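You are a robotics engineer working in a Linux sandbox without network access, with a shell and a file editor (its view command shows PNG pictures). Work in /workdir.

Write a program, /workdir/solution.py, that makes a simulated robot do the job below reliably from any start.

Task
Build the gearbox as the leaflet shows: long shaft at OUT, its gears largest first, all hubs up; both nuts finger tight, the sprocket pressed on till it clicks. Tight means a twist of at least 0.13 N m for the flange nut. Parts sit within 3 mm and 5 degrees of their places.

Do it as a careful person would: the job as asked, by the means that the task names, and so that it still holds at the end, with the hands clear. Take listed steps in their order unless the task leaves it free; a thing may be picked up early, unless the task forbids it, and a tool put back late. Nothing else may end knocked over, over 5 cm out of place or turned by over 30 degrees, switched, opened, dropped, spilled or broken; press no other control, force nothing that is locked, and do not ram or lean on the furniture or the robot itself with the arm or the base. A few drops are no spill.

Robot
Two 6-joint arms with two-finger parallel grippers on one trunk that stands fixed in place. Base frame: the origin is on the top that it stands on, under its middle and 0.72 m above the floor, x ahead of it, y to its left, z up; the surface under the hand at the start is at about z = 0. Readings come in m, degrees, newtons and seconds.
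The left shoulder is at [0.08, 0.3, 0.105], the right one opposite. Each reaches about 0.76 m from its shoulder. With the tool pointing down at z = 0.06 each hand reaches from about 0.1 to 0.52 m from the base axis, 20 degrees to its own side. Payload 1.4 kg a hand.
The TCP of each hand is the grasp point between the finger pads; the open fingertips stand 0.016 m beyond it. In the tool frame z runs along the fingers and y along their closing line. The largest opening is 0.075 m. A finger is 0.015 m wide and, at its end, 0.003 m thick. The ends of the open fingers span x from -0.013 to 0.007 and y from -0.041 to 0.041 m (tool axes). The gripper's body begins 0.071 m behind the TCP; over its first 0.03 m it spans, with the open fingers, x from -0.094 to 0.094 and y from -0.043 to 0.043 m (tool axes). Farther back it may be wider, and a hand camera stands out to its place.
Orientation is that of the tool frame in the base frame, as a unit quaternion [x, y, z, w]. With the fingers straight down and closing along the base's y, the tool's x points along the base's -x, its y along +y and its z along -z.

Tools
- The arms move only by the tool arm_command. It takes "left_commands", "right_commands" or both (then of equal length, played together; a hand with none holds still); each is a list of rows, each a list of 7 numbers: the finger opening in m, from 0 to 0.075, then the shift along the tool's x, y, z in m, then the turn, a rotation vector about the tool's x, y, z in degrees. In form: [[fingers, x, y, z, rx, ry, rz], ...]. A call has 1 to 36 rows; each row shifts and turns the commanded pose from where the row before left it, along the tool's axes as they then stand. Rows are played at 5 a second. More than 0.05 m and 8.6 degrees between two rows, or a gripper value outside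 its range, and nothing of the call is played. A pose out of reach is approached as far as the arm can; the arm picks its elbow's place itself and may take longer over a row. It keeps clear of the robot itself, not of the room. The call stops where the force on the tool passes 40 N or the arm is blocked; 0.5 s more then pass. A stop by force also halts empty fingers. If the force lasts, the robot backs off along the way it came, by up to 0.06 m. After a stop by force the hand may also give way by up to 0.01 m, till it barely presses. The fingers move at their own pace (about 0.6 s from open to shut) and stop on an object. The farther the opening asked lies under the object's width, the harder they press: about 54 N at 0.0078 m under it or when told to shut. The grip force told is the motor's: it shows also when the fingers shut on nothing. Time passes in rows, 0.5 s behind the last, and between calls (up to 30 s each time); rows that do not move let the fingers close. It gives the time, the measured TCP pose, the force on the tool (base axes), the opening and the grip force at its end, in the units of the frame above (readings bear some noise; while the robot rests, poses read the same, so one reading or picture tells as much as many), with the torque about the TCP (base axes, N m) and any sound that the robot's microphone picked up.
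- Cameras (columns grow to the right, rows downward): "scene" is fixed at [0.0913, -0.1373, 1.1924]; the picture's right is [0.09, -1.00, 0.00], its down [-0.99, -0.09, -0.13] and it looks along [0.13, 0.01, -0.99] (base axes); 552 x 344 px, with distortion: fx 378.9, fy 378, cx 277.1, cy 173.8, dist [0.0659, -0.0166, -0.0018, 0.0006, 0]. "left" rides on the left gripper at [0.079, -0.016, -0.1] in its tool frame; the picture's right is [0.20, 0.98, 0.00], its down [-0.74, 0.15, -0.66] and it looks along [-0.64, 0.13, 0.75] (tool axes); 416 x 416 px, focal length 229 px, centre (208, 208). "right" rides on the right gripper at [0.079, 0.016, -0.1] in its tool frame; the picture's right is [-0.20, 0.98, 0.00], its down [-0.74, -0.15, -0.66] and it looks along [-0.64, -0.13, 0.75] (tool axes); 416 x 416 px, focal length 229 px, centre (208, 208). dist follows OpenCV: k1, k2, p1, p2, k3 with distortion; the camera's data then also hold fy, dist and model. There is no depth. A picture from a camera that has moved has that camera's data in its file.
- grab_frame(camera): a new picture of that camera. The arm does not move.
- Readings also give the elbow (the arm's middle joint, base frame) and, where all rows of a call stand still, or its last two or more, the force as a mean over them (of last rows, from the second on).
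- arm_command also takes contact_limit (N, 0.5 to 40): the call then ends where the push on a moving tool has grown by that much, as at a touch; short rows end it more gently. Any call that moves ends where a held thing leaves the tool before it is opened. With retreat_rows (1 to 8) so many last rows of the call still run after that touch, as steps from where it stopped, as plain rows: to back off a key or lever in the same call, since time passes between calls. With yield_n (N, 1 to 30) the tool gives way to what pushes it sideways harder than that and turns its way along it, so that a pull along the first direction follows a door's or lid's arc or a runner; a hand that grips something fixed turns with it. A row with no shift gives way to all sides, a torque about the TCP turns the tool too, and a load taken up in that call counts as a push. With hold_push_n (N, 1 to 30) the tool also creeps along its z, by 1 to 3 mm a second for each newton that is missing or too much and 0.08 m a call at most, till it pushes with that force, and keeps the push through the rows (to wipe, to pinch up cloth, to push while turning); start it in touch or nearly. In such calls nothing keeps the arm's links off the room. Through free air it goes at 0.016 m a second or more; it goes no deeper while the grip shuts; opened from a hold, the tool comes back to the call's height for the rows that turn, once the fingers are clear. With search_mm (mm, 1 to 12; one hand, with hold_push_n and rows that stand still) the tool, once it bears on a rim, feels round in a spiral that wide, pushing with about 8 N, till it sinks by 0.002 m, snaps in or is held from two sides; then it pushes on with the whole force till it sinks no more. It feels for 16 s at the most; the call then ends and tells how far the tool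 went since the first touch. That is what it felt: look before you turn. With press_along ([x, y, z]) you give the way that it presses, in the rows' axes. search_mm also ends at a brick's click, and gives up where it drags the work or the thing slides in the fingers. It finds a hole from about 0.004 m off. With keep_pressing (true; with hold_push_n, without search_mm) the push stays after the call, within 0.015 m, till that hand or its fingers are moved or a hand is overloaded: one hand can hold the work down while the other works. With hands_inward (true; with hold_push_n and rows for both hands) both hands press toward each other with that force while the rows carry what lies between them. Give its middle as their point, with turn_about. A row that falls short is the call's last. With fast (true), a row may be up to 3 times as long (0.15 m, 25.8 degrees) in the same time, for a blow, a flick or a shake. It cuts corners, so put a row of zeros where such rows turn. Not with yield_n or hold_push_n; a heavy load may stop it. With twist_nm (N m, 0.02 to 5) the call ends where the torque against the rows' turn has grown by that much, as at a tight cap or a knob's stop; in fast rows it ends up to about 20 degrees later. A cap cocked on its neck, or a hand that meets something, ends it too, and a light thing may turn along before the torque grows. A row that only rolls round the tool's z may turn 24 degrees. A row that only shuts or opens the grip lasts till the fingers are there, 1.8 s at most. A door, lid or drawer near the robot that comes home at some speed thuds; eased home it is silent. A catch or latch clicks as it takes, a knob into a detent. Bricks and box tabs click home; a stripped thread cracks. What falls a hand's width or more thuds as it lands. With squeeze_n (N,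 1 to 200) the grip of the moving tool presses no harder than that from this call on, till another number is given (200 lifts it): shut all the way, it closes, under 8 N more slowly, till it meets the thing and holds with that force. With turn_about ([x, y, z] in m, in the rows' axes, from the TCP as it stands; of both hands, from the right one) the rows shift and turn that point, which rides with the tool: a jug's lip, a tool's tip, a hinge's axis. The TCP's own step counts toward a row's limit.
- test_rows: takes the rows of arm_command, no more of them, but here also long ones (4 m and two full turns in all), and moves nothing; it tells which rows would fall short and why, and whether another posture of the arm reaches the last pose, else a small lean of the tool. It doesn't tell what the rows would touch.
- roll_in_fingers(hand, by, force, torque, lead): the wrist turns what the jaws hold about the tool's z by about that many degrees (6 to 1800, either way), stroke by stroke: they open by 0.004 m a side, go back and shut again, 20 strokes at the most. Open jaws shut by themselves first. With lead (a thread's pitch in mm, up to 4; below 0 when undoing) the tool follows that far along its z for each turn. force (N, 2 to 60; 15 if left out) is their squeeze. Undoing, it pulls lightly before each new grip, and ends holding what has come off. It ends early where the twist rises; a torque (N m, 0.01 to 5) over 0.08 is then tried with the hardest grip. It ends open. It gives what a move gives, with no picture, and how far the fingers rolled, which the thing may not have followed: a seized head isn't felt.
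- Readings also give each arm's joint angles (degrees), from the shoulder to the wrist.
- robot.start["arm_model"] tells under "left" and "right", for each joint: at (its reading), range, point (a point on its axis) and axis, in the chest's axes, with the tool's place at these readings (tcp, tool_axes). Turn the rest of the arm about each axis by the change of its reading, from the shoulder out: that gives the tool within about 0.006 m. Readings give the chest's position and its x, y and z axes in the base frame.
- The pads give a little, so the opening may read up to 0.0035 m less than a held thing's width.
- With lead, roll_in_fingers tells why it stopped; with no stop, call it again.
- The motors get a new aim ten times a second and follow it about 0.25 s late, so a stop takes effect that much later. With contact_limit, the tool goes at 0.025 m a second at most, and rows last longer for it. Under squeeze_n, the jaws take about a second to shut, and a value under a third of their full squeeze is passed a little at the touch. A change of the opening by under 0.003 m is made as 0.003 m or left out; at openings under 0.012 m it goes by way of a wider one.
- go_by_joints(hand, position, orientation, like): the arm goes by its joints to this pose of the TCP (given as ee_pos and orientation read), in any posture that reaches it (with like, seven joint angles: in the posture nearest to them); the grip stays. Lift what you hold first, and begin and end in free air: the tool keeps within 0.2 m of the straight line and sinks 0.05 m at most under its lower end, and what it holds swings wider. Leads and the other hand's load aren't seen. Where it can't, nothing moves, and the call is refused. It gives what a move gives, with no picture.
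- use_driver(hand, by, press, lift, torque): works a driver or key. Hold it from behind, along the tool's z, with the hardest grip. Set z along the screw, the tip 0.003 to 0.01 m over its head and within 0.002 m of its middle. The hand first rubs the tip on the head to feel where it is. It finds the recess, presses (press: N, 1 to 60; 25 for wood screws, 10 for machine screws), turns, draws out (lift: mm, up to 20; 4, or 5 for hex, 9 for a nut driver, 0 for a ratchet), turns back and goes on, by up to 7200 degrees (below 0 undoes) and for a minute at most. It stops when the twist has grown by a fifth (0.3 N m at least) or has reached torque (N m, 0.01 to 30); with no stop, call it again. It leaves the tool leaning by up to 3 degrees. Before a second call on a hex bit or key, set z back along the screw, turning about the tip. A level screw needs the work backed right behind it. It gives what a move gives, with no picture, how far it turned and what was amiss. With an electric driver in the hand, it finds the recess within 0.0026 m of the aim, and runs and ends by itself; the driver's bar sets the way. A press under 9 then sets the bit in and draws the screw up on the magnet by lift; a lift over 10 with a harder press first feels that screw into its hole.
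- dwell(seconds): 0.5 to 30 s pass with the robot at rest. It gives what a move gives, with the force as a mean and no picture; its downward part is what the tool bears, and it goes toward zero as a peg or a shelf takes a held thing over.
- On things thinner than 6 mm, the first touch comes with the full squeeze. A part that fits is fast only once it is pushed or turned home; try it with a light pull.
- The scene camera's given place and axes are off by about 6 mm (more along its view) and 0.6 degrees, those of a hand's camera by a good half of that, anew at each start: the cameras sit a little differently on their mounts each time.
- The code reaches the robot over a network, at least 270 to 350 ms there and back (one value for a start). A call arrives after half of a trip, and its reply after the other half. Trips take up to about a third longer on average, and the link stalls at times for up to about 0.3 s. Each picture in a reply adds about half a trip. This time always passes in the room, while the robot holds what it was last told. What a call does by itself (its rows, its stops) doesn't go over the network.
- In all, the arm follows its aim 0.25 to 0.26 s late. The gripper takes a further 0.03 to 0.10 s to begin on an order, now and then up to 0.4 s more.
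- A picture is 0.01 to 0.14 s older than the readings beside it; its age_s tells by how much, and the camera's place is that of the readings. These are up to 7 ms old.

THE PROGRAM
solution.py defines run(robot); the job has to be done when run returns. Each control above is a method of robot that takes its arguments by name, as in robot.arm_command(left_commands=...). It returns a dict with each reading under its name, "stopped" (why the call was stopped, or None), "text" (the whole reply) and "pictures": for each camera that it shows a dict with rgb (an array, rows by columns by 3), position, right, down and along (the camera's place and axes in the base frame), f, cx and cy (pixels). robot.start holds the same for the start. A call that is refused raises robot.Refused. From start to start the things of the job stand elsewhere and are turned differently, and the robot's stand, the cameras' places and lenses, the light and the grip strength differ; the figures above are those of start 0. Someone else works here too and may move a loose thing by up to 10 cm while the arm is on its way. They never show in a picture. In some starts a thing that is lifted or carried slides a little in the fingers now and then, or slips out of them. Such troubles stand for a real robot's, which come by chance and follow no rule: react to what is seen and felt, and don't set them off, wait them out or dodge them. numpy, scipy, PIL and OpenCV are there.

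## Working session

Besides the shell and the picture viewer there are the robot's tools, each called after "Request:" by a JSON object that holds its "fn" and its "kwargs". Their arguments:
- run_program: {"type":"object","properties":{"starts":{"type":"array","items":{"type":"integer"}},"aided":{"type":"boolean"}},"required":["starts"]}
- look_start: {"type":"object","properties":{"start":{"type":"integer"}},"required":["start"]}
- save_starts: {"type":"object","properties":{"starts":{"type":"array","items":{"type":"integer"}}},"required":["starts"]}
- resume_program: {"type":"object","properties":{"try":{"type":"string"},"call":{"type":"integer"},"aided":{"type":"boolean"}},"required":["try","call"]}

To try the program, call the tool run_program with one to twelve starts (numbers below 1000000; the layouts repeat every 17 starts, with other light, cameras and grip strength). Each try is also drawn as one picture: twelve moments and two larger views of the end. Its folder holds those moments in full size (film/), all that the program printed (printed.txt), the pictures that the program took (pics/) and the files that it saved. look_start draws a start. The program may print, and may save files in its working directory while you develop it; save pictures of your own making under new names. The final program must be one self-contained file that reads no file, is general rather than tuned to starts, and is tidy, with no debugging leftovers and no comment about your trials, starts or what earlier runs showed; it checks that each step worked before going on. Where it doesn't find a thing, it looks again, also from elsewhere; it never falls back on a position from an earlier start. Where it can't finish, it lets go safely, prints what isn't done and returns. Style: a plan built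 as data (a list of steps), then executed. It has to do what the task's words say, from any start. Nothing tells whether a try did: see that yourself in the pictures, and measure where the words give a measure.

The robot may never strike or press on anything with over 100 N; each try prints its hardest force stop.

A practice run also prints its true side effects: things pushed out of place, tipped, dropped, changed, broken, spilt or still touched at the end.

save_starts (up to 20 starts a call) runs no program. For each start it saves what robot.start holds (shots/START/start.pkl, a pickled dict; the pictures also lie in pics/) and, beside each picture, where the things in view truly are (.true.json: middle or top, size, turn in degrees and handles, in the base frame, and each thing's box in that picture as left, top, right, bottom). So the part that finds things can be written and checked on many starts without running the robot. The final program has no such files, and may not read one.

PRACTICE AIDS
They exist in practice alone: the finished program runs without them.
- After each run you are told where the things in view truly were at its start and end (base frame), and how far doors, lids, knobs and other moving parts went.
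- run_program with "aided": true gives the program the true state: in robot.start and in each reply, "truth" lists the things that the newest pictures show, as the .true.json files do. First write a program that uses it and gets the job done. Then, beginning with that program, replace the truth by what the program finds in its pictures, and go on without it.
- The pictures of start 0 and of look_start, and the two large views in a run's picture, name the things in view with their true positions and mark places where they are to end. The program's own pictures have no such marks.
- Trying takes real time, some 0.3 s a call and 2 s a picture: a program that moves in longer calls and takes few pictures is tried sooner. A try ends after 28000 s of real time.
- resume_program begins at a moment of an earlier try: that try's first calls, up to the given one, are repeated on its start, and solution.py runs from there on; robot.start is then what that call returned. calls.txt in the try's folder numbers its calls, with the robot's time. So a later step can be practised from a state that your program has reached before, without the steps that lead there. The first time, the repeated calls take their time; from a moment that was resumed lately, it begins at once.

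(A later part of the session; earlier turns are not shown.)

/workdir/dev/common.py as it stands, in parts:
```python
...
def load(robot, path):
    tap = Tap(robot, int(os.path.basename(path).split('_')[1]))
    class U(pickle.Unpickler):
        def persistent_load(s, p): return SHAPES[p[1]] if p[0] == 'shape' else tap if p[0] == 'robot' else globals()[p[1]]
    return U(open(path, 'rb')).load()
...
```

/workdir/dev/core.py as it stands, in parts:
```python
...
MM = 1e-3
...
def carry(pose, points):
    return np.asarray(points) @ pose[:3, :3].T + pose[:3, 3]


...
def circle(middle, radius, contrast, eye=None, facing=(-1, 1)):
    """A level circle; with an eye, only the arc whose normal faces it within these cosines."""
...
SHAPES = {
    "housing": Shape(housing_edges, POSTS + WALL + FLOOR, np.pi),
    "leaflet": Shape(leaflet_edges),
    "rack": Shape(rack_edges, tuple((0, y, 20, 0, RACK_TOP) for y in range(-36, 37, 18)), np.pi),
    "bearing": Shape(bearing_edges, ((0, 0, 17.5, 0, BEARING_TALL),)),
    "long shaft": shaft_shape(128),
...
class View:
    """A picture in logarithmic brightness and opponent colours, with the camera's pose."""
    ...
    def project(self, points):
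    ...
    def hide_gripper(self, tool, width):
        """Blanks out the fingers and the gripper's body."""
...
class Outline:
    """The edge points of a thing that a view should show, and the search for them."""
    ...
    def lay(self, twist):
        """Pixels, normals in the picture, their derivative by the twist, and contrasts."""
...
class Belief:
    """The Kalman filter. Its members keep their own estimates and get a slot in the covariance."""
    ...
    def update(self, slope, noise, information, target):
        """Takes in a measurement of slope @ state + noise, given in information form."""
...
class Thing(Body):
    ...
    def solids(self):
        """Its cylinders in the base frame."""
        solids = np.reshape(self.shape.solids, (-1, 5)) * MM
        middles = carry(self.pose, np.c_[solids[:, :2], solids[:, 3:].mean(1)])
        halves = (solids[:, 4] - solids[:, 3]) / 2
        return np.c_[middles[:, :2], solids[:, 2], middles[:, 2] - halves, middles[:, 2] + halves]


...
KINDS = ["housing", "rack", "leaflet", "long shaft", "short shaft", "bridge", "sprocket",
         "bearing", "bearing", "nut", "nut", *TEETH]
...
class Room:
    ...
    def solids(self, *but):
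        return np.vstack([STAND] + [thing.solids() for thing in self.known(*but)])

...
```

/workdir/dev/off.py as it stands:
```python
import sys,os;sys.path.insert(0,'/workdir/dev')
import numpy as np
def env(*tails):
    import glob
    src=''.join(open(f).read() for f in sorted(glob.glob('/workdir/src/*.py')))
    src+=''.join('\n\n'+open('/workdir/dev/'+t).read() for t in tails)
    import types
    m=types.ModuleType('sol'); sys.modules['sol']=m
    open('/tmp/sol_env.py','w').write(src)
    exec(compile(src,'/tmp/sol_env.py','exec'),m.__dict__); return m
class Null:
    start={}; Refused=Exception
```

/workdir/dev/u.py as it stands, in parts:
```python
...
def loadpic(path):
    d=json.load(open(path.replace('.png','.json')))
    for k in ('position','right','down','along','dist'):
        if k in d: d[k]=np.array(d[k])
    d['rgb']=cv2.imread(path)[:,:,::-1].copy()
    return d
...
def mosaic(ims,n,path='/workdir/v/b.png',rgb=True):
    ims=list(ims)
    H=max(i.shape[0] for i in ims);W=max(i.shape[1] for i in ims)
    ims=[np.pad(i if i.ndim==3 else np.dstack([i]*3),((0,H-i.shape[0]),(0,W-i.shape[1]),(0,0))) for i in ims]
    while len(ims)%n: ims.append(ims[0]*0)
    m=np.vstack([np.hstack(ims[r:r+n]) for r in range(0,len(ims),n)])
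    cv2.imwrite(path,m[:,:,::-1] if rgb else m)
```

```bash
cd /workdir; sed -n '/== bridge/,$p' runs/015_start4/log.txt | cut -c1-190 | sed 's/  */ /g'
```

```text
== bridge
 124 look l32 [False] bridge [ 0.5 -0.2 104.4 -206. -8.5 0.3] at [191.4 150.8 0.3] true [129. 136.] z[ 0. 12.] tilt 0 yaw -165.0
TROUBLE the bridge is not where it was
relocate [{'name': 'bearing bridge', 'centre': [0.129, 0.136, 0.006], 'size': [0.208, 0.038, 0.012], 'yaw': -165.0, 'tilt': 0, 'foot_top_z': [0.0, 0.012]}]
== bridge
 130 look l33 [True] bridge [ -0.1 -0.1 104.1 -265.3 -17.7 -0. ] at [132.5 140.8 -0.1] true [129. 136.] z[ 0. 12.] tilt 0 yaw -165.0
 132 look l34 [True] bridge [ -0.2 -0.2 104.1 -264.9 -17.4 -0.1] at [133. 141. -0.1] true [129. 136.] z[ 0. 12.] tilt 0 yaw -165.0
 134 close_on left bridge w 37.5 tilt 15 yaw 14 at [133.1 140.8 -0.1]
 137 look l35 [True] bridge [ -2.3 -4.6 -0.4 3.7 -2. 157.2] at [401.6 156.9 157.1] true [397. 159.] z[152. 174.] tilt 5 yaw 90.0
 141 look l36 [True] bridge [ -0.2 -0.9 0.1 2.3 0. 147.9] at [400.2 159. 147.9] true [396. 161.] z[147. 160.] tilt 0 yaw 90.0
 145 look l37 [True] bridge [ 0.1 -0.4 -0.1 1.4 1.1 146.5] at [399.3 160.1 146.5] true [395. 163.] z[146. 159.] tilt 0 yaw 90.0
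 147 look l38 [True] bridge [ 0. -0.4 -0.1 1.4 1.1 146.4] at [399.3 160.1 146.4] true [395. 163.] z[146. 159.] tilt 0 yaw 90.0
 148 push aim 135.0 got [ -0.2 -0.3 0.1 0.2 -0.5 135.4] F [ 1.8 -0.5 -0.3] {"left joints allow a turn about the tool's z of": [50.0, -190.0]}
 149 push aim 105.0 got [ -0.3 -0.4 0.2 -0.2 -0.9 109.9] F [ 2.1 -1.6 3.3] {"left joints allow a turn about the tool's z of": [50.0, -190.0]}
 153 look l39 [True] bridge [ 0.2 0.1 0.2 0.5 -0.1 109.9] at [398.4 158.9 109.8] true [395. 161.] z[109. 121.] tilt 0 yaw 90.0
 153 lies_home True
== nut
 156 look l40 [True] nut [ -0.1 -0. -19.9 33.2 -211.9 -0.1] at [430.7 -52.6 -0.1] true [428. -51.] z[ 0. 12.] tilt 0 yaw -21.0
 159 look l41 [True] nut [ -0.1 -0.1 -20.3 33.4 -212.1 -0.2] at [430.9 -52.8 -0.2] true [428. -51.] z[ 0. 12.] tilt 0 yaw -21.0
 162 close_on left nut w 14.0 tilt 20 yaw -51 at [430.8 -52.8 -0.2]
nut fetched 0.014 -8.88644750127115 20.0 2.661124108004243
 165 look l42 [True] nut [ -0.1 -0.1 20.6 -2.8 85.7 154.4] at [395.2 245.3 154.3] true [390. 246.] z[154. 166.] tilt 1 yaw 20.0
 look [True] [ -0.1 -0.1 20.6 -2.8 85.7 154.4] true [390. 246.] z[154. 166.] tilt 1 yaw 20.0
 170 look l43 [True] nut [ -0.3 0.2 81.5 0. 90.2 143.4] at [398.1 249.6 143.3] true [394. 249.] z[143. 155.] tilt 1 yaw 82.0
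 look [True] [0. 2.2 5.9] true [394. 249.] z[143. 155.] tilt 1 yaw 82.0
 174 look l44 [True] nut [ -0. 0.5 81.2 -0. 88.5 142. ] at [398. 247.9 141.9] true [394. 247.] z[142. 154.] tilt 1 yaw 81.0
 look [True] [-0. 0.5 4.5] true [394. 247.] z[142. 154.] tilt 1 yaw 81.0
 push to 130.4 None [ 0.2 -0.1 81.4 0.6 89.1 130.5] [0.7 0. 1.3] 0.014 
 176 look l45 [True] nut [ -0. 0.4 81.4 0.9 89.9 130.2] at [399. 249.3 130.1] true [395. 248.] z[130. 141.] tilt 0 yaw 82.0
 look [True] [ -0. 0.4 81.4 0.9 89.9 130.2] true [395. 248.] z[130. 141.] tilt 0 yaw 82.0
 178 look l46 [True] nut [ 0.6 0.1 -38.8 1.6 86. 129. ] at [399.7 245.6 128.9] true [395. 248.] z[129. 141.] tilt 0 yaw -39.0
 first None [ 0.3 0. -38.3 0.9 87.3 129. ] [-2. -0.7 -1.7] [-0.06, 0.07, 0.03] [True] [ 0.6 0.1 -38.8 1.6 86. 129. ] true [395. 248.] z[129. 141.] tilt 0 yaw -39.0
 184 look l47 [True] nut [ 0.2 0.9 -38.5 0.3 87.7 129.8] at [398.5 247.3 129.6] true [395. 248.] z[129. 140.] tilt 0 yaw -159.0
 stroke 0 0.014 [130.1 129. ] -59 [-0.02, 0.02, 0.07] None {"left joints allow a turn about the tool's z of": [50.0, -190.0]} [True] [ 0.2 0.9 -38.5 0.3 87.7 129.8] true [395. 248.] z
 189 look l48 [True] nut [ 0.3 1.4 -38. 0.5 87.6 129. ] at [398.6 247.3 128.8] true [395. 248.] z[128. 140.] tilt 0 yaw 82.0
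 stroke 1 0.014 [128.8 127.9] -60 [0.05, 0.06, 0.03] None {"left joints allow a turn about the tool's z of": [50.0, -190.0]} [True] [ 0.3 1.4 -38. 0.5 87.6 129. ] true [395. 248.] z[
 194 look l49 [True] nut [ 0.2 1.4 -41.9 0.6 87.5 128.3] at [398.8 247.3 128.1] true [395. 248.] z[128. 139.] tilt 0 yaw -46.0
 stroke 2 0.0179 [127.1 126.5] -60 [0.02, 0.06, 0.09] None {"left joints allow a turn about the tool's z of": [50.0, -190.0]} [True] [ 0.2 1.4 -41.9 0.6 87.5 128.3] true [395. 248.] z
 199 look l50 [True] nut [ 0.1 1.5 -40.3 0.7 87.4 127.7] at [398.9 247.2 127.6] true [395. 248.] z[127. 139.] tilt 0 yaw -159.0
 stroke 3 0.014 [128. 127.3] -60 [0.0, -0.01, 0.04] None {"left joints allow a turn about the tool's z of": [50.0, -190.0]} [True] [ 0.1 1.5 -40.3 0.7 87.4 127.7] true [395. 248.] z[
 stroke 4 0.014 [127.7 126.9] -60 [0.0, 0.02, 0.01] None {"left joints allow a turn about the tool's z of": [50.0, -190.0]} [True] [ 0.1 1.5 -40.3 0.7 87.4 127.7] true [395. 248.] z[1
 stroke 5 0.014 [126.9 126.2] -59 [0.04, 0.12, 0.01] None {"left joints allow a turn about the tool's z of": [50.0, -190.0]} [True] [ 0.1 1.5 -40.3 0.7 87.4 127.7] true [395. 248.] z[
 212 look l51 [True] nut [ 0.1 1.5 -39. 0.7 87.4 126.1] at [398.9 247.2 125.9] true [395. 248.] z[126. 137.] tilt 0 yaw -159.0
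 stroke 6 0.014 [127.1 126.3] -59 [-0.09, -0.03, 0.03] None {"left joints allow a turn about the tool's z of": [50.0, -190.0]} [True] [ 0.1 1.5 -39. 0.7 87.4 126.1] true [395. 248.] 
 stroke 7 0.014 [126.1 125.2] -59 [0.02, 0.04, 0.06] None {"left joints allow a turn about the tool's z of": [50.0, -190.0]} [True] [ 0.1 1.5 -39. 0.7 87.4 126.1] true [395. 248.] z[
 stroke 8 0.014 [125.8 125.1] -60 [-0.1, -0.02, 0.07] None {"left joints allow a turn about the tool's z of": [50.0, -190.0]} [True] [ 0.1 1.5 -39. 0.7 87.4 126.1] true [395. 248.] z
 225 look l52 [True] nut [ 0.1 1.6 -38.6 0.8 87.3 124.8] at [399. 247.1 124.7] true [395. 248.] z[124. 136.] tilt 0 yaw -158.0
 stroke 9 0.014 [125.8 125.1] -59 [-0.02, -0.01, 0.06] None {"left joints allow a turn about the tool's z of": [50.0, -190.0]} [True] [ 0.1 1.6 -38.6 0.8 87.3 124.8] true [395. 248.] 
 stroke 10 0.014 [124.5 124. ] -60 [-0.14, -0.01, 0.06] None {"left joints allow a turn about the tool's z of": [50.0, -190.0]} [True] [ 0.1 1.6 -38.6 0.8 87.3 124.8] true [395. 248.]
 stroke 11 0.014 [123.6 123.2] -60 [0.02, -0.09, 0.04] None {"left joints allow a turn about the tool's z of": [50.0, -190.0]} [True] [ 0.1 1.6 -38.6 0.8 87.3 124.8] true [395. 248.] 
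 238 look l53 [False] nut [ 0.1 1.6 -38.6 0.8 87.3 124.8] at [399. 247.1 124.7] true [395. 248.] z[123. 134.] tilt 0 yaw -158.0
 stroke 12 0.014 [123.6 122.9] -59 [0.0, 0.24, 0.03] None {"left joints allow a turn about the tool's z of": [50.0, -190.0]} [False] [ 0.1 1.6 -38.6 0.8 87.3 124.8] true [395. 248.] z
 stroke 13 0.014 [123.2 122.3] -60 [0.01, 0.11, 0.02] None {"left joints allow a turn about the tool's z of": [50.0, -190.0]} [False] [ 0.1 1.6 -38.6 0.8 87.3 124.8] true [395. 248.] 
 stroke 14 0.014 [122.4 121.7] -60 [-0.1, -0.04, 0.06] None {"left joints allow a turn about the tool's z of": [50.0, -190.0]} [False] [ 0.1 1.6 -38.6 0.8 87.3 124.8] true [395. 248.]
 251 look l54 [None] nut [ 0.1 1.6 -38.6 0.8 87.3 124.8] at [399. 247.2 124.7] true [395. 248.] z[121. 133.] tilt 0 yaw -158.0
 stroke 15 0.014 [122.5 122.2] -59 [0.03, 0.15, 0.05] None {"left joints allow a turn about the tool's z of": [50.0, -190.0]} [None] [ 0.1 1.6 -38.6 0.8 87.3 124.8] true [395. 248.] z
 stroke 16 0.014 [121.5 120.8] -59 [0.08, -0.01, 0.11] None {"left joints allow a turn about the tool's z of": [50.0, -190.0]} [None] [ 0.1 1.6 -38.6 0.8 87.3 124.8] true [395. 248.] 
 260 look l55 [False] nut [ 0.1 1.6 -38.6 0.8 87.3 124.8] at [399.1 247.2 124.7] true [395. 248.] z[121. 132.] tilt 0 yaw 68.0
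 stroke 17 0.014 [121. 121.1] 48 [0.07, -0.16, -0.27] stopped in row 3 (left hand): the torque grew by the amount asked; the commanded pose is now the measured one {"left joints allow a tu
== sprocket
 265 look r56 [True] sprocket [ -0.1 0.1 118.4 77.6 -371.1 0.2] at [ 475.3 -211.3 0.2] true [ 476. -216.] z[ 0. 15.] tilt 0 yaw 133.0
 268 look r57 [True] sprocket [ -0.2 0.2 118.3 77.2 -370.1 0.2] at [ 475.1 -210.2 0.2] true [ 476. -216.] z[ 0. 15.] tilt 0 yaw 133.0
 270 close_on right sprocket w 26.9 tilt 0 yaw 15 at [ 475.1 -210.4 0.2]
 272 look r58 [True] sprocket [ -0.3 -1.2 162.5 -136.9 -156.1 20.4] at [261.3 4. 20.3] true [261. 6.] z[14. 29.] tilt 0 yaw 178.0
 275 put_down [260. 0. 0.]
 279 look l59 [False] sprocket [ 0. -0. 163.1 -138.9 -160.3 0.1] at [259.4 -0.2 0. ] true [259. 1.] z[ 0. 15.] tilt 0 yaw 178.0
TROUBLE the sprocket is not where it was
relocate [{'name': 'drive sprocket', 'centre': [0.259, 0.001, 0.008], 'size': [0.052, 0.052, 0.015], 'yaw': 178.0, 'tilt': 0, 'foot_top_z': [0.0, 0.015]}]
== sprocket
 287 look l60 [True] sprocket [ 0. -0.1 -179. -137.5 -158.9 0.1] at [261. 1.3 0. ] true [259. 1.] z[ 0. 15.] tilt 0 yaw 178.0
 290 look l61 [False] sprocket [ 0.1 -0.1 -179. -137.5 -158.8 0.1] at [261. 1.3 0. ] true [259. 1.] z[ 0. 15.] tilt 0 yaw 178.0
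 292 close_on left sprocket w 26.9 tilt 15 yaw -60 at [261.3 1.4 0. ]
sprocket fetched 0.0269 -25.970352898796666 14.999999999999998 1.5778915196752599
 295 look l62 [True, False] sprocket [ 2.3 -1.6 -145.2 -1.4 -24.3 161.3] at [397.4 135.8 161.2] true [393. 136.] z[161. 176.] tilt 0 yaw -149.0
 look [True, False] [ 2.3 -1.6 -145.2 -1.4 -24.3 161.3] true [393. 136.] z[161. 176.] tilt 0 yaw -149.0
 299 look l63 [True] sprocket [ 0.5 0.3 -144.9 1.7 -24. 146.1] at [400.5 136.1 146. ] true [397. 136.] z[144. 161.] tilt 2 yaw -148.0
 look [True] [1.7 1. 4.1] true [397. 136.] z[144. 161.] tilt 2 yaw -148.0
 303 look l64 [True] sprocket [ 0.1 0.4 -145. 0.8 -24.4 145.3] at [399.5 135.7 145.2] true [396. 135.] z[143. 161.] tilt 2 yaw -148.0
 look [True] [0.8 0.6 3.3] true [396. 135.] z[143. 161.] tilt 2 yaw -148.0
 307 look l65 [True] sprocket [ -0. -0.1 -144.9 1.2 -24. 147.6] at [399.9 136.1 147.5] true [396. 136.] z[145. 163.] tilt 2 yaw -148.0
 look [True] [1.2 1. 5.6] true [396. 136.] z[145. 163.] tilt 2 yaw -148.0
 push to 135.9 None [ 0. -0.3 -145. 0.2 -24.2 138.8] [ 1.3 -0.8 0.4] 0.0269 
 309 look l66 [True] sprocket [ 0.2 -0.2 -144.9 0.9 -24. 138.6] at [399.6 136.1 138.4] true [396. 136.] z[136. 153.] tilt 2 yaw -148.0
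 {"left joints allow a turn about the tool's z of": [120.0, -120.0]} [True] [ 0.2 -0.2 -144.9 0.9 -24. 138.6] true [396. 136.] z[136. 153.] tilt 2 yaw -148.0
t: 660.9
left_ee_pos: [0.3949, 0.1423, 0.1575]
left_orientation: [0.213, 0.973, -0.037, 0.077]
left_contact_force: [1.3, -0.8, 0.4]
left_mean force: [1.07, -0.89, 0.34]
left_torque: [0.06, 0.01, 0.02]
left_width: 0.0269
left_grasp_force: 59.9
left_joint angles: [24.2, 24.0, 0.0, 67.0, 79.4, 87.7, -0.2]
left_elbow: [0.1758, 0.248, 0.3457]
right_ee_pos: [0.0793, -0.5363, 0.184]
right_orientation: [0.646, 0.749, -0.103, 0.102]
right_contact_force: [0.5, 0.1, -0.4]
right_mean force: [-0.17, -0.46, 0.16]
right_torque: [0.01, -0.03, -0.01]
right_width: 0.0599
right_grasp_force: 0.0
right_joint angles: [-84.5, -11.8, 0.0, 100.9, 74.2, 90.4, -3.0]
right_elbow: [0.0569, -0.2661, 0.3642]
left joints allow a turn about the tool's z of: [120.0, -120.0]
chest position: [-0.0, -0.0002, 0.1049]
chest axes: [[1.0, 0.0, 0.0], [0.0, 1.0, 0.0], [0.0, 0.0, 1.0]]
 314 look l67 [False] sprocket [ 0. 0. 0. 0. -25. 125.] at [398.7 135.1 124.9] true [395. 135.] z[125. 140.] tilt 0 yaw -149.0
 after [False] [ 0. 0. 0. 0. -25. 125.] true [395. 135.] z[125. 140.] tilt 0 yaw -149.0
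```

```bash
cd /workdir; sed -n '/== nut/,$p' runs/015_start25/log.txt | cut -c1-190 | sed 's/  */ /g' | head -32; echo; sed -n '/== nut/,$p' runs/015_start15/log.txt | cut -c1-190 | sed 's/  */ /g'; grep -E "press|TROUBLE|lies_home" runs/015_*/log.txt | cut -c5-150
```

```text
== nut
 144 look l39 [True] nut [ -0.1 -0.1 4.6 166.5 -33.8 0.2] at [558.6 128.7 0. ] true [559. 127.] z[ 0. 12.] tilt 0 yaw 4.0
 147 look l40 [True] nut [ -0.1 -0.1 5.2 166.7 -33.8 0.2] at [558.7 128.7 0.1] true [559. 127.] z[ 0. 12.] tilt 0 yaw 4.0
 153 close_on left nut w 13.9 tilt 20 yaw -24 at [558.8 128.9 0.1]
nut fetched 0.0139 -9.077507339303901 20.0 2.6614660633464933
 155 look l41 [True] nut [ -0.6 -0.8 19.4 3. 83.1 159.7] at [392.7 242.5 159.5] true [394. 243.] z[160. 172.] tilt 1 yaw 19.0
 look [True] [ -0.6 -0.8 19.4 3. 83.1 159.7] true [394. 243.] z[160. 172.] tilt 1 yaw 19.0
 160 look l42 [True] nut [ -0.2 -0.2 80.5 -0.6 90. 142.3] at [389.1 249.3 142.2] true [392. 247.] z[144. 155.] tilt 0 yaw 80.0
 look [True] [-0.6 2. 4.8] true [392. 247.] z[144. 155.] tilt 0 yaw 80.0
 163 look l43 [True] nut [ 0.2 -0. 80. -0.7 87. 142.1] at [389. 246.3 142. ] true [392. 244.] z[143. 155.] tilt 0 yaw 80.0
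 look [True] [-0.7 -1. 4.6] true [392. 244.] z[143. 155.] tilt 0 yaw 80.0
 165 look l44 [True] nut [ 0.2 -0.1 80. -0.7 87.1 142.1] at [389. 246.4 142. ] true [392. 244.] z[143. 155.] tilt 0 yaw 80.0
 look [True] [-0.7 -0.9 4.6] true [392. 244.] z[143. 155.] tilt 0 yaw 80.0
 push to 130.4 None [ 0.1 -0.3 80. 0.5 88.2 135. ] [ 1.5 -1.2 3.2] 0.0139 
 167 look l45 [True] nut [ 0. -0.3 80. 0.2 87. 134.5] at [390. 246.3 134.4] true [393. 244.] z[136. 147.] tilt 0 yaw 80.0
 look [True] [ 0. -0.3 80. 0.2 87. 134.5] true [393. 244.] z[136. 147.] tilt 0 yaw 80.0
 169 look l46 [True] nut [ -0.2 -0.6 -40.1 -1. 83. 135.2] at [388.8 242.4 135.1] true [392. 245.] z[136. 148.] tilt 0 yaw -40.0
 first None [ 0.2 -0.3 -40.1 -0.2 86.3 134.1] [-2.4 -0.5 -0.4] [0.02, -0.01, 0.02] [True] [ -0.2 -0.6 -40.1 -1. 83. 135.2] true [392. 245.] z[136. 148.] tilt 0 yaw -40.0
 175 look l47 [False] nut [ -0. -0. -40.1 -0. 88. 135.1] at [389.7 247.4 135. ] true [383. 238.] z[115. 146.] tilt 116 yaw -40.0
 stroke 0 0.0 [134.8 133.8] -60 [0.0, -0.02, 0.01] None {"left joints allow a turn about the tool's z of": [50.0, -190.0]} [False] [ -0. -0. -40.1 -0. 88. 135.1] true [383. 238.] z[1
 180 look l48 [False] nut [ -0. -0. -40.1 -0. 88. 135.1] at [389.7 247.4 135. ] true [347. 207.] z[ 6. 35.] tilt 97 yaw -82.0
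 stroke 1 0.0092 [117.5 117.4] 54 [0.07, -0.1, -0.31] stopped in row 3 (left hand): the torque grew by the amount asked; the commanded pose is now the measured one {"left joints allow a tur
== sprocket
 185 look r49 [True] sprocket [ -0.2 0. 140.6 150. -399.6 0.3] at [ 548.7 -237.2 0. ] true [ 555. -238.] z[ 0. 15.] tilt 0 yaw 158.0
 188 look r50 [True] sprocket [ -0.3 -0. 140.6 150.3 -399. 0.3] at [ 549. -236.6 0. ] true [ 555. -238.] z[ 0. 15.] tilt 0 yaw 158.0
 190 close_on right sprocket w 26.5 tilt 15 yaw 0 at [ 549. -236.8 0. ]
 192 look r51 [True] sprocket [ 0.7 -0.9 -159.2 -172.6 -156.7 19. ] at [221.3 -0.2 18.7] true [223. 6.] z[15. 32.] tilt 2 yaw -142.0
 195 put_down [220. 0. 0.]
 199 look l52 [False] sprocket [ -0. -0. -159.3 -173.5 -156.5 0.3] at [220.3 0. 0. ] true [222. 6.] z[ 0. 15.] tilt 0 yaw -142.0
TROUBLE the sprocket is not where it was
relocate [{'name': 'drive sprocket', 'centre': [0.222, 0.006, 0.008], 'size': [0.052, 0.052, 0.015], 'yaw': -142.0, 'tilt': 0, 'foot_top_z': [0.0, 0.015]}]
== sprocket

== nut
 171 look l50 [True] nut [ 0.1 0.1 71. 116.7 -26.4 0.6] at [459.1 82.8 0.5] true [460. 84.] z[ 0. 12.] tilt 0 yaw 66.0
 174 look l51 [False] nut [ 0.1 0.1 71. 116.8 -26.5 0.6] at [459.2 82.7 0.5] true [446. 2.] z[ 0. 12.] tilt 0 yaw 63.0
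 !! 179 close_on the fingers did not close on the nut as they should
TROUBLE the fingers did not close on the nut as they should
relocate [{'name': 'flange nut', 'centre': [0.446, 0.002, 0.006], 'size': [0.021, 0.021, 0.012], 'yaw': 63.0, 'tilt': 0, 'foot_top_z': [0.0, 0.012]}]
== nut
 186 look l52 [True] nut [ -0. -0. 61.3 106.4 -110.8 0.2] at [449.6 -1.6 0. ] true [446. 2.] z[ 0. 12.] tilt 0 yaw 63.0
 189 look l53 [True] nut [ -0.1 -0.1 58.5 106.4 -110.2 0.3] at [449.3 -0.9 0.1] true [446. 2.] z[ 0. 12.] tilt 0 yaw 63.0
 !! 195 close_on the fingers did not close on the nut as they should
TROUBLE the fingers did not close on the nut as they should
relocate [{'name': 'flange nut', 'centre': [0.446, 0.002, 0.006], 'size': [0.021, 0.021, 0.012], 'yaw': 64.0, 'tilt': 0, 'foot_top_z': [0.0, 0.012]}]
== nut
 202 look l54 [True] nut [ -0. -0. 64.4 105.6 -110.4 0.2] at [448.4 -1.1 0. ] true [446. 2.] z[ 0. 12.] tilt 0 yaw 64.0
 205 look l55 [True] nut [ -0.1 -0.1 63.6 105.7 -109.8 0.4] at [448.2 -0.4 0.2] true [446. 2.] z[ 0. 12.] tilt 0 yaw 64.0
 !! 211 close_on the fingers did not close on the nut as they should
TROUBLE the fingers did not close on the nut as they should
relocate [{'name': 'flange nut', 'centre': [0.447, 0.002, 0.006], 'size': [0.021, 0.021, 0.012], 'yaw': 57.0, 'tilt': 0, 'foot_top_z': [0.0, 0.012]}]
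== sprocket
 219 look r56 [False] sprocket [ -0. -0. -14.6 46.5 -412.9 0.3] at [ 392. -304. 0.] true [ 392. -304.] z[ 0. 15.] tilt 0 yaw -14.0
TROUBLE the sprocket is not where it was
relocate [{'name': 'drive sprocket', 'centre': [0.392, -0.304, 0.008], 'size': [0.052, 0.052, 0.015], 'yaw': -14.0, 'tilt': 0, 'foot_top_z': [0.0, 0.015]}]
== sprocket
 225 look r57 [False] sprocket [ -0. -0. -14.6 46.5 -412.9 0.3] at [ 392. -304. 0.] true [ 392. -304.] z[ 0. 15.] tilt 0 yaw -14.0
TROUBLE the sprocket is not where it was
relocate [{'name': 'drive sprocket', 'centre': [0.392, -0.304, 0.008], 'size': [0.052, 0.052, 0.015], 'yaw': -14.0, 'tilt': 0, 'foot_top_z': [0.0, 0.015]}]
== sprocket
 231 look r58 [False] sprocket [ -0. -0. -14.6 46.6 -412.9 0.3] at [ 392. -304. 0.] true [ 392. -304.] z[ 0. 15.] tilt 0 yaw -14.0
TROUBLE the sprocket is not where it was
relocate [{'name': 'drive sprocket', 'centre': [0.392, -0.304, 0.008], 'size': [0.052, 0.052, 0.015], 'yaw': -14.0, 'tilt': 0, 'foot_top_z': [0.0, 0.015]}]
/015_start11/log.txt:  44 lies_home True
/015_start11/log.txt:  63 lies_home True
/015_start11/log.txt:  132 lies_home True
/015_start11/log.txt:TROUBLE the fingers did not close on the nut as they should
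/015_start11/log.txt:TROUBLE the fingers did not close on the nut as they should
/015_start11/log.txt:TROUBLE the sprocket is not where it was
/015_start15/log.txt:  39 lies_home True
/015_start15/log.txt:  61 lies_home True
/015_start15/log.txt:  169 lies_home True
/015_start15/log.txt:TROUBLE the fingers did not close on the nut as they should
/015_start15/log.txt:TROUBLE the fingers did not close on the nut as they should
/015_start15/log.txt:TROUBLE the fingers did not close on the nut as they should
/015_start15/log.txt:TROUBLE the sprocket is not where it was
/015_start15/log.txt:TROUBLE the sprocket is not where it was
/015_start15/log.txt:TROUBLE the sprocket is not where it was
/015_start25/log.txt:  42 lies_home True
/015_start25/log.txt:  63 lies_home True
/015_start25/log.txt:  141 lies_home True
/015_start25/log.txt:TROUBLE the sprocket is not where it was
/015_start25/log.txt:TROUBLE the left arm was stopped: stopped in row 5 (left hand): the held thing left the tool; the commanded pose is now the m
/015_start4/log.txt:  52 lies_home True
/015_start4/log.txt:  73 lies_home True
/015_start4/log.txt:TROUBLE the bridge is not where it was
/015_start4/log.txt:  153 lies_home True
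/015_start4/log.txt:TROUBLE the sprocket is not where it was
```

```bash
cd /workdir; cat > dev/rep.sh <<'E'
#!/bin/bash
# rep.sh run_startN from to
awk -v a=$2 -v b=$3 '$1>=a && $1<=b' runs/$1/replies.txt | grep -v grab_frame | sed "s/'left_//g; s/'right_//g; s/\"left joints allow[^]]*]//; s/\"right joints allow[^]]*]//; s/orientation': [^]]*], //; s/'stopped': None, //; s/arm_command //; s/joint angles': [^]]*],//;s/'//g; s/contact_//; s/mean force: [^]]*],//" | cut -c1-${4:-200}
E
dev/rep.sh 015_start15 187 195; dev/rep.sh 015_start15 206 211;  sed -n '/== nut/,$p' runs/015_start11/log.txt | cut -c1-190 | sed 's/  */ /g' | grep -v '^ look\|^ stroke' | head -24; grep stroke runs/015_start11/log.txt | cut -c1-90 | tail -4; dev/rep.sh 015_start11 271 272 400
```

```text
187 {commands: 6} {t: 329.7, ee_pos: [0.4455, -0.0051, 0.0344], force: [-2.1, 0.9, -1.0], torque: [0.03, 0.05, 0.04], width: 0.0304, grasp_force: 0.1,  }
188 {commands: 2} {t: 331.0, ee_pos: [0.4467, -0.0052, 0.033], force: [-2.0, 1.2, -1.3], torque: [-0.01, 0.01, 0.03], width: 0.0304, grasp_force: 0.0,  }
190 {commands: 3} {t: 333.2, ee_pos: [0.4481, -0.005, 0.0218], force: [1.0, -1.8, 3.6], torque: [-0.01, 0.02, 0.02], width: 0.0304, grasp_force: 0.1,  }
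191 {commands: 2} {t: 334.4, ee_pos: [0.4481, -0.005, 0.0217], force: [1.6, -1.3, 2.5], torque: [0.01, 0.04, -0.03], width: 0.0304, grasp_force: 0.0,  }
192 {commands: 2} {t: 335.7, ee_pos: [0.4479, -0.0053, 0.0216], force: [1.3, -1.6, 2.6], torque: [-0.02, 0.02, -0.01], width: 0.0304, grasp_force: 0.1,  }
193 {commands: 2} {t: 337.0, ee_pos: [0.447, -0.006, 0.0214], force: [-3.2, 2.5, 2.4], torque: [-0.11, 0.03, -0.01], width: 0.0304, grasp_force: 0.0,  }
194 {commands: 2} {t: 338.2, ee_pos: [0.4476, -0.0053, 0.0215], force: [1.4, -1.1, 3.6], torque: [-0.01, 0.03, 0.0], width: 0.0304, grasp_force: 0.0,  }
195 {commands: 3} {t: 340.1, ee_pos: [0.4478, -0.0053, 0.0213], force: [-1.5, 1.4, 0.9],  torque: [0.0, 0.03, -0.02], width: 0.0182, grasp_force: 55.3,  }
206 {commands: 3} {t: 366.5, ee_pos: [0.4462, -0.0067, 0.0216], force: [0.5, -1.2, 3.0], torque: [-0.04, 0.01, 0.03], width: 0.0308, grasp_force: 0.1,  }
207 {commands: 2} {t: 367.8, ee_pos: [0.4464, -0.0064, 0.0215], force: [1.4, -0.5, 3.4], torque: [-0.01, 0.02, 0.03], width: 0.0308, grasp_force: 0.0,  }
208 {commands: 2} {t: 369.1, ee_pos: [0.4464, -0.0064, 0.0215], force: [1.5, -0.8, 3.8], torque: [-0.02, -0.04, 0.03], width: 0.0308, grasp_force: 0.0,  }
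209 {commands: 2} {t: 370.4, ee_pos: [0.447, -0.006, 0.0215], force: [3.5, -3.6, 5.4], torque: [-0.02, 0.0, 0.02], width: 0.0308, grasp_force: 0.0,  }
210 {commands: 2} {t: 371.6, ee_pos: [0.4468, -0.0063, 0.0214], force: [1.4, -2.6, 4.1], torque: [-0.03, -0.04, 0.0], width: 0.0308, grasp_force: 0.0,  }
211 {commands: 3} {t: 373.7, ee_pos: [0.447, -0.0066, 0.0211], force: [-1.0, -0.1, 2.4],  torque: [-0.05, -0.08, 0.02], width: 0.0182, grasp_force: 55.0,  }
== nut
 136 look r36 [True] nut [ 0. -0.1 -3. 58.1 -424.9 0. ] at [ 401.9 -314. -0.1] true [ 403. -312.] z[ 0. 12.] tilt 0 yaw -16.0
 139 look r37 [True] nut [ 0. -0.1 -2.4 57.9 -424.7 0.1] at [ 402.1 -313.8 -0.1] true [ 403. -312.] z[ 0. 12.] tilt 0 yaw -16.0
 !! 143 close_on the fingers did not close on the nut as they should
TROUBLE the fingers did not close on the nut as they should
relocate [{'name': 'flange nut', 'centre': [0.403, -0.312, 0.006], 'size': [0.021, 0.021, 0.012], 'yaw': -16.0, 'tilt': 0, 'foot_top_z': [0.0, 0.012]}]
== nut
 149 look r38 [True] nut [ 0. -0.1 -4.2 57.8 -424.6 0. ] at [ 401.7 -313.8 -0.1] true [ 403. -312.] z[ 0. 12.] tilt 0 yaw -16.0
 151 look r39 [True] nut [ 0. -0.1 -1.3 57.6 -424.5 0.1] at [ 401.8 -313.7 -0.1] true [ 403. -312.] z[ 0. 12.] tilt 0 yaw -16.0
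 153 close_on right nut w 15.9 tilt 1 yaw 29 at [ 402.7 -315.4 -0.1]
 155 look r40 [False] nut [ 0.2 0.9 44.4 -122. -30.5 16.4] at [223. 79.9 16.3] true [224. 79.] z[20. 32.] tilt 0 yaw 26.0
 158 put_down [220. 80. 0.]
 161 look l41 [True] nut [ -0. -0. 43.8 -122.6 -31.5 0.1] at [222.5 79.1 -0. ] true [222. 78.] z[ 0. 12.] tilt 0 yaw 25.0
 163 look l42 [True] nut [ -0.1 -0.1 43.2 -122.5 -31.6 0.1] at [222.8 79. 0. ] true [222. 78.] z[ 0. 12.] tilt 0 yaw 25.0
 !! 165 close_on the fingers did not close on the nut as they should
TROUBLE the fingers did not close on the nut as they should
relocate [{'name': 'flange nut', 'centre': [0.222, 0.08, 0.006], 'size': [0.021, 0.021, 0.012], 'yaw': 21.0, 'tilt': 0, 'foot_top_z': [0.0, 0.012]}]
== nut
 171 look l43 [True] nut [ -0. -0. 15.2 -122.3 -30.2 0. ] at [223.1 80.5 -0.1] true [222. 80.] z[ 0. 12.] tilt 0 yaw 21.0
 174 look l44 [True] nut [ -0.1 -0. 13. -122.3 -30.4 0. ] at [223.2 80.2 -0. ] true [222. 80.] z[ 0. 12.] tilt 0 yaw 21.0
 176 close_on left nut w 14.0 tilt 15 yaw -77 at [222.9 80.2 -0. ]
nut fetched 0.014 -19.539647317766878 14.999999999999998 2.531263183417703
 178 look l45 [True] nut [ 0.2 0.6 69.8 -0.7 85.2 155.5] at [344.7 196.1 155.3] true [342. 196.] z[156. 167.] tilt 0 yaw 71.0
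 183 look l46 [True] nut [ 0.1 -1. 131.2 -1.5 91.5 142.1] at [344. 202.4 142. ] true [342. 201.] z[142. 154.] tilt 1 yaw 133.0
  stroke 14 0.014 [121.7 121.3] -60 [0.02, 0.07, 0.05] None {"left joints allow a turn abo
  stroke 15 0.014 [121.6 121.1] -60 [-0.01, 0.05, 0.05] None {"left joints allow a turn ab
  stroke 16 0.014 [120.5 119.9] -60 [-0.05, 0.08, 0.01] None {"left joints allow a turn ab
  stroke 17 0.014 [119.7 119.3] 38 [0.18, -0.02, -0.2] stopped in row 5 (left hand): the t
271 {commands: 16, twist_nm: 0.25} {stopped: stopped in row 5 (left hand): the torque grew by the amount asked; the commanded pose is now the measured one, t: 586.8, ee_pos: [0.3444, 0.1968, 0.1397], force: [-1.5, 1.3, -0.3], torque: [0.18, -0.02, -0.2], width: 0.014, grasp_force: 49.9,  , stopped in row 5 (left hand): the torque grew by the amount asked; the commanded pose is now the measured one
272 {commands: 3} {t: 588.5, ee_pos: [0.3441, 0.196, 0.1403], force: [-0.9, 0.0, -0.8],  torque: [0.01, -0.01, -0.01], width: 0.0239, grasp_force: 0.1,  }
```

```bash
cd /workdir; cat > dev/sh.py <<'E'
"""sh.py run:idx[:thing] ... -> mosaic of hand pictures with overlays"""
from off import *
import u,pickle,glob,cv2
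os.chdir('/tmp'); globals().update({k:v for k,v in vars(env()).items() if not k.startswith('__')})
_c={}
def shots(run):
    if run not in _c:
        d='/workdir/runs/'+run
        S=pickle.load(open(d+'/shots.pkl','rb'))
        fs=sorted([f for f in glob.glob(d+'/pics/*.png') if 'scene' not in f and '/000_' not in f],key=lambda f:int(os.path.basename(f).split('_')[0]))
        assert len(fs)==len(S),(len(fs),len(S))
        for s,f in zip(S,fs): s['file']=f
        _c[run]=S
    return _c[run]
def viewof(s):
    p=u.loadpic(s['file']); v=View(p); v.pose=s['cam']; v.hide_gripper(s['tool'],s['width']); v.rgb=p['rgb']; return v
def solids_of(s,*but):
    out=[]
    for k,p in enumerate(s['poses']):
        if p is None or k in but: continue
        t=Thing(Belief(),KINDS[k]); t.local=p; out.append(t.solids())
    return np.vstack(out)
def draw(s,ks,half=60,scale=4,poses=None,lines=True):
    v=viewof(s); poses=poses or s['poses']
    c=np.int32(v.project(carry(poses[ks[0]],[0,0,SHAPES[KINDS[ks[0]]].tall/2 if SHAPES[KINDS[ks[0]]].solids else 0]))) if half<208 else np.array([208,208])
    c=np.clip(c,half,416-half); o=c-half
    im=cv2.resize(v.rgb[o[1]:o[1]+2*half,o[0]:o[0]+2*half],None,fx=scale,fy=scale,interpolation=cv2.INTER_CUBIC)
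    im=np.uint8(255*(im/255.)**.8)
    if lines:
      for k in ks:
        px=Outline(v,SHAPES[KINDS[k]],poses[k],solids_of(s,k)).lay(np.zeros(6))[0]
        for p in px: cv2.circle(im,tuple(np.int32((p-o)*scale)),1,(0,255,255) if k else (255,0,255),-1)
    return im
if __name__=='__main__':
    n,half,scale=int(sys.argv[1]),int(sys.argv[2]),float(sys.argv[3]); ims=[]
    for a in sys.argv[4:]:
        run,i,*k=a.split(':'); s=shots(run)[int(i)-1]
        ks=[int(x) for x in k if x!='n'] or [x for x,_ in s['seen'][1:2]]+[0]
        ims.append(draw(s,ks,half,scale,lines='n' not in k))
    u.mosaic(ims,n)
E
cd dev; python sh.py 4 45 4 015_start15:53 015_start15:55 015_start25:44 015_start25:45 015_start4:44 015_start4:46 015_start4:50 015_start4:53 015_start4:57 015_start4:61 015_start15:57 015_start4:65
```

```text
(no output)
```

View /workdir/v/b.png

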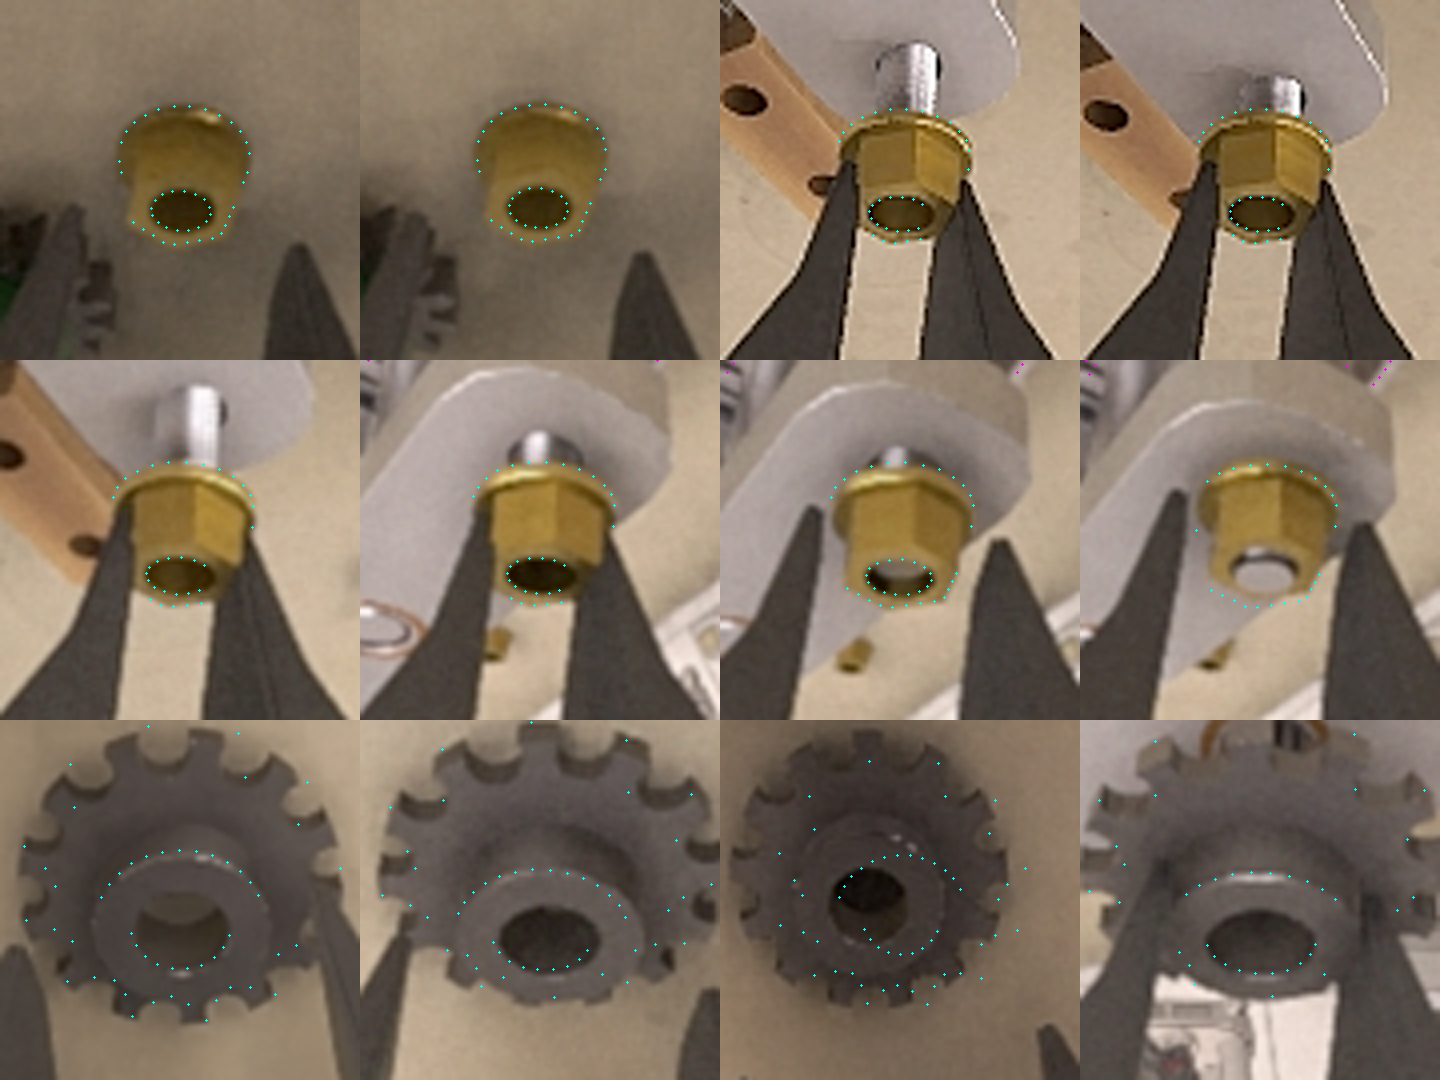

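```bash
cd /workdir/dev; cat > rect.py <<'E'
from sh import *
def rect(run,i,k,z,half,res=600,c=(0,0)):
    s=shots(run)[i-1]; v=viewof(s)
    g=(np.arange(res)+.5)/res*2*half-half
    P=np.stack(np.meshgrid(g+c[0],-g+c[1]),-1); P=np.dstack([P,np.full(P.shape[:2],z)])*MM
    im=cv2.remap(v.rgb,(v.project(carry(s['poses'][k],P))-.5).astype(np.float32),None,cv2.INTER_CUBIC)
    im=np.uint8(255*np.clip(im/np.percentile(im,99.),0,1)**.8)
    for t in np.arange(-half//5*5,half+1,5):
        for w in np.arange(-half//5*5,half+1,5): cv2.circle(im,(int((t+half)/2/half*res),int((half-w)/2/half*res)),2 if t==0 or w==0 else 1,(255,0,0),-1)
    return im
if __name__=='__main__':
    u.mosaic([rect('015_start4',56,6,5,30,480),rect('015_start4',57,6,5,30,480),rect('015_start4',57,6,15,30,480),rect('015_start25',40,9,12,15,480),rect('015_start25',40,9,1,15,480),rect('015_start4',41,9,12,15,480),
      rect('015_start4',39,5,12,30,480,(0,85)),rect('015_start4',39,5,12,30,480,(0,-85)),rect('015_start4',34,5,12,40,480,(0,-70))],3)
E
python rect.py
```

```text
(no output)
```

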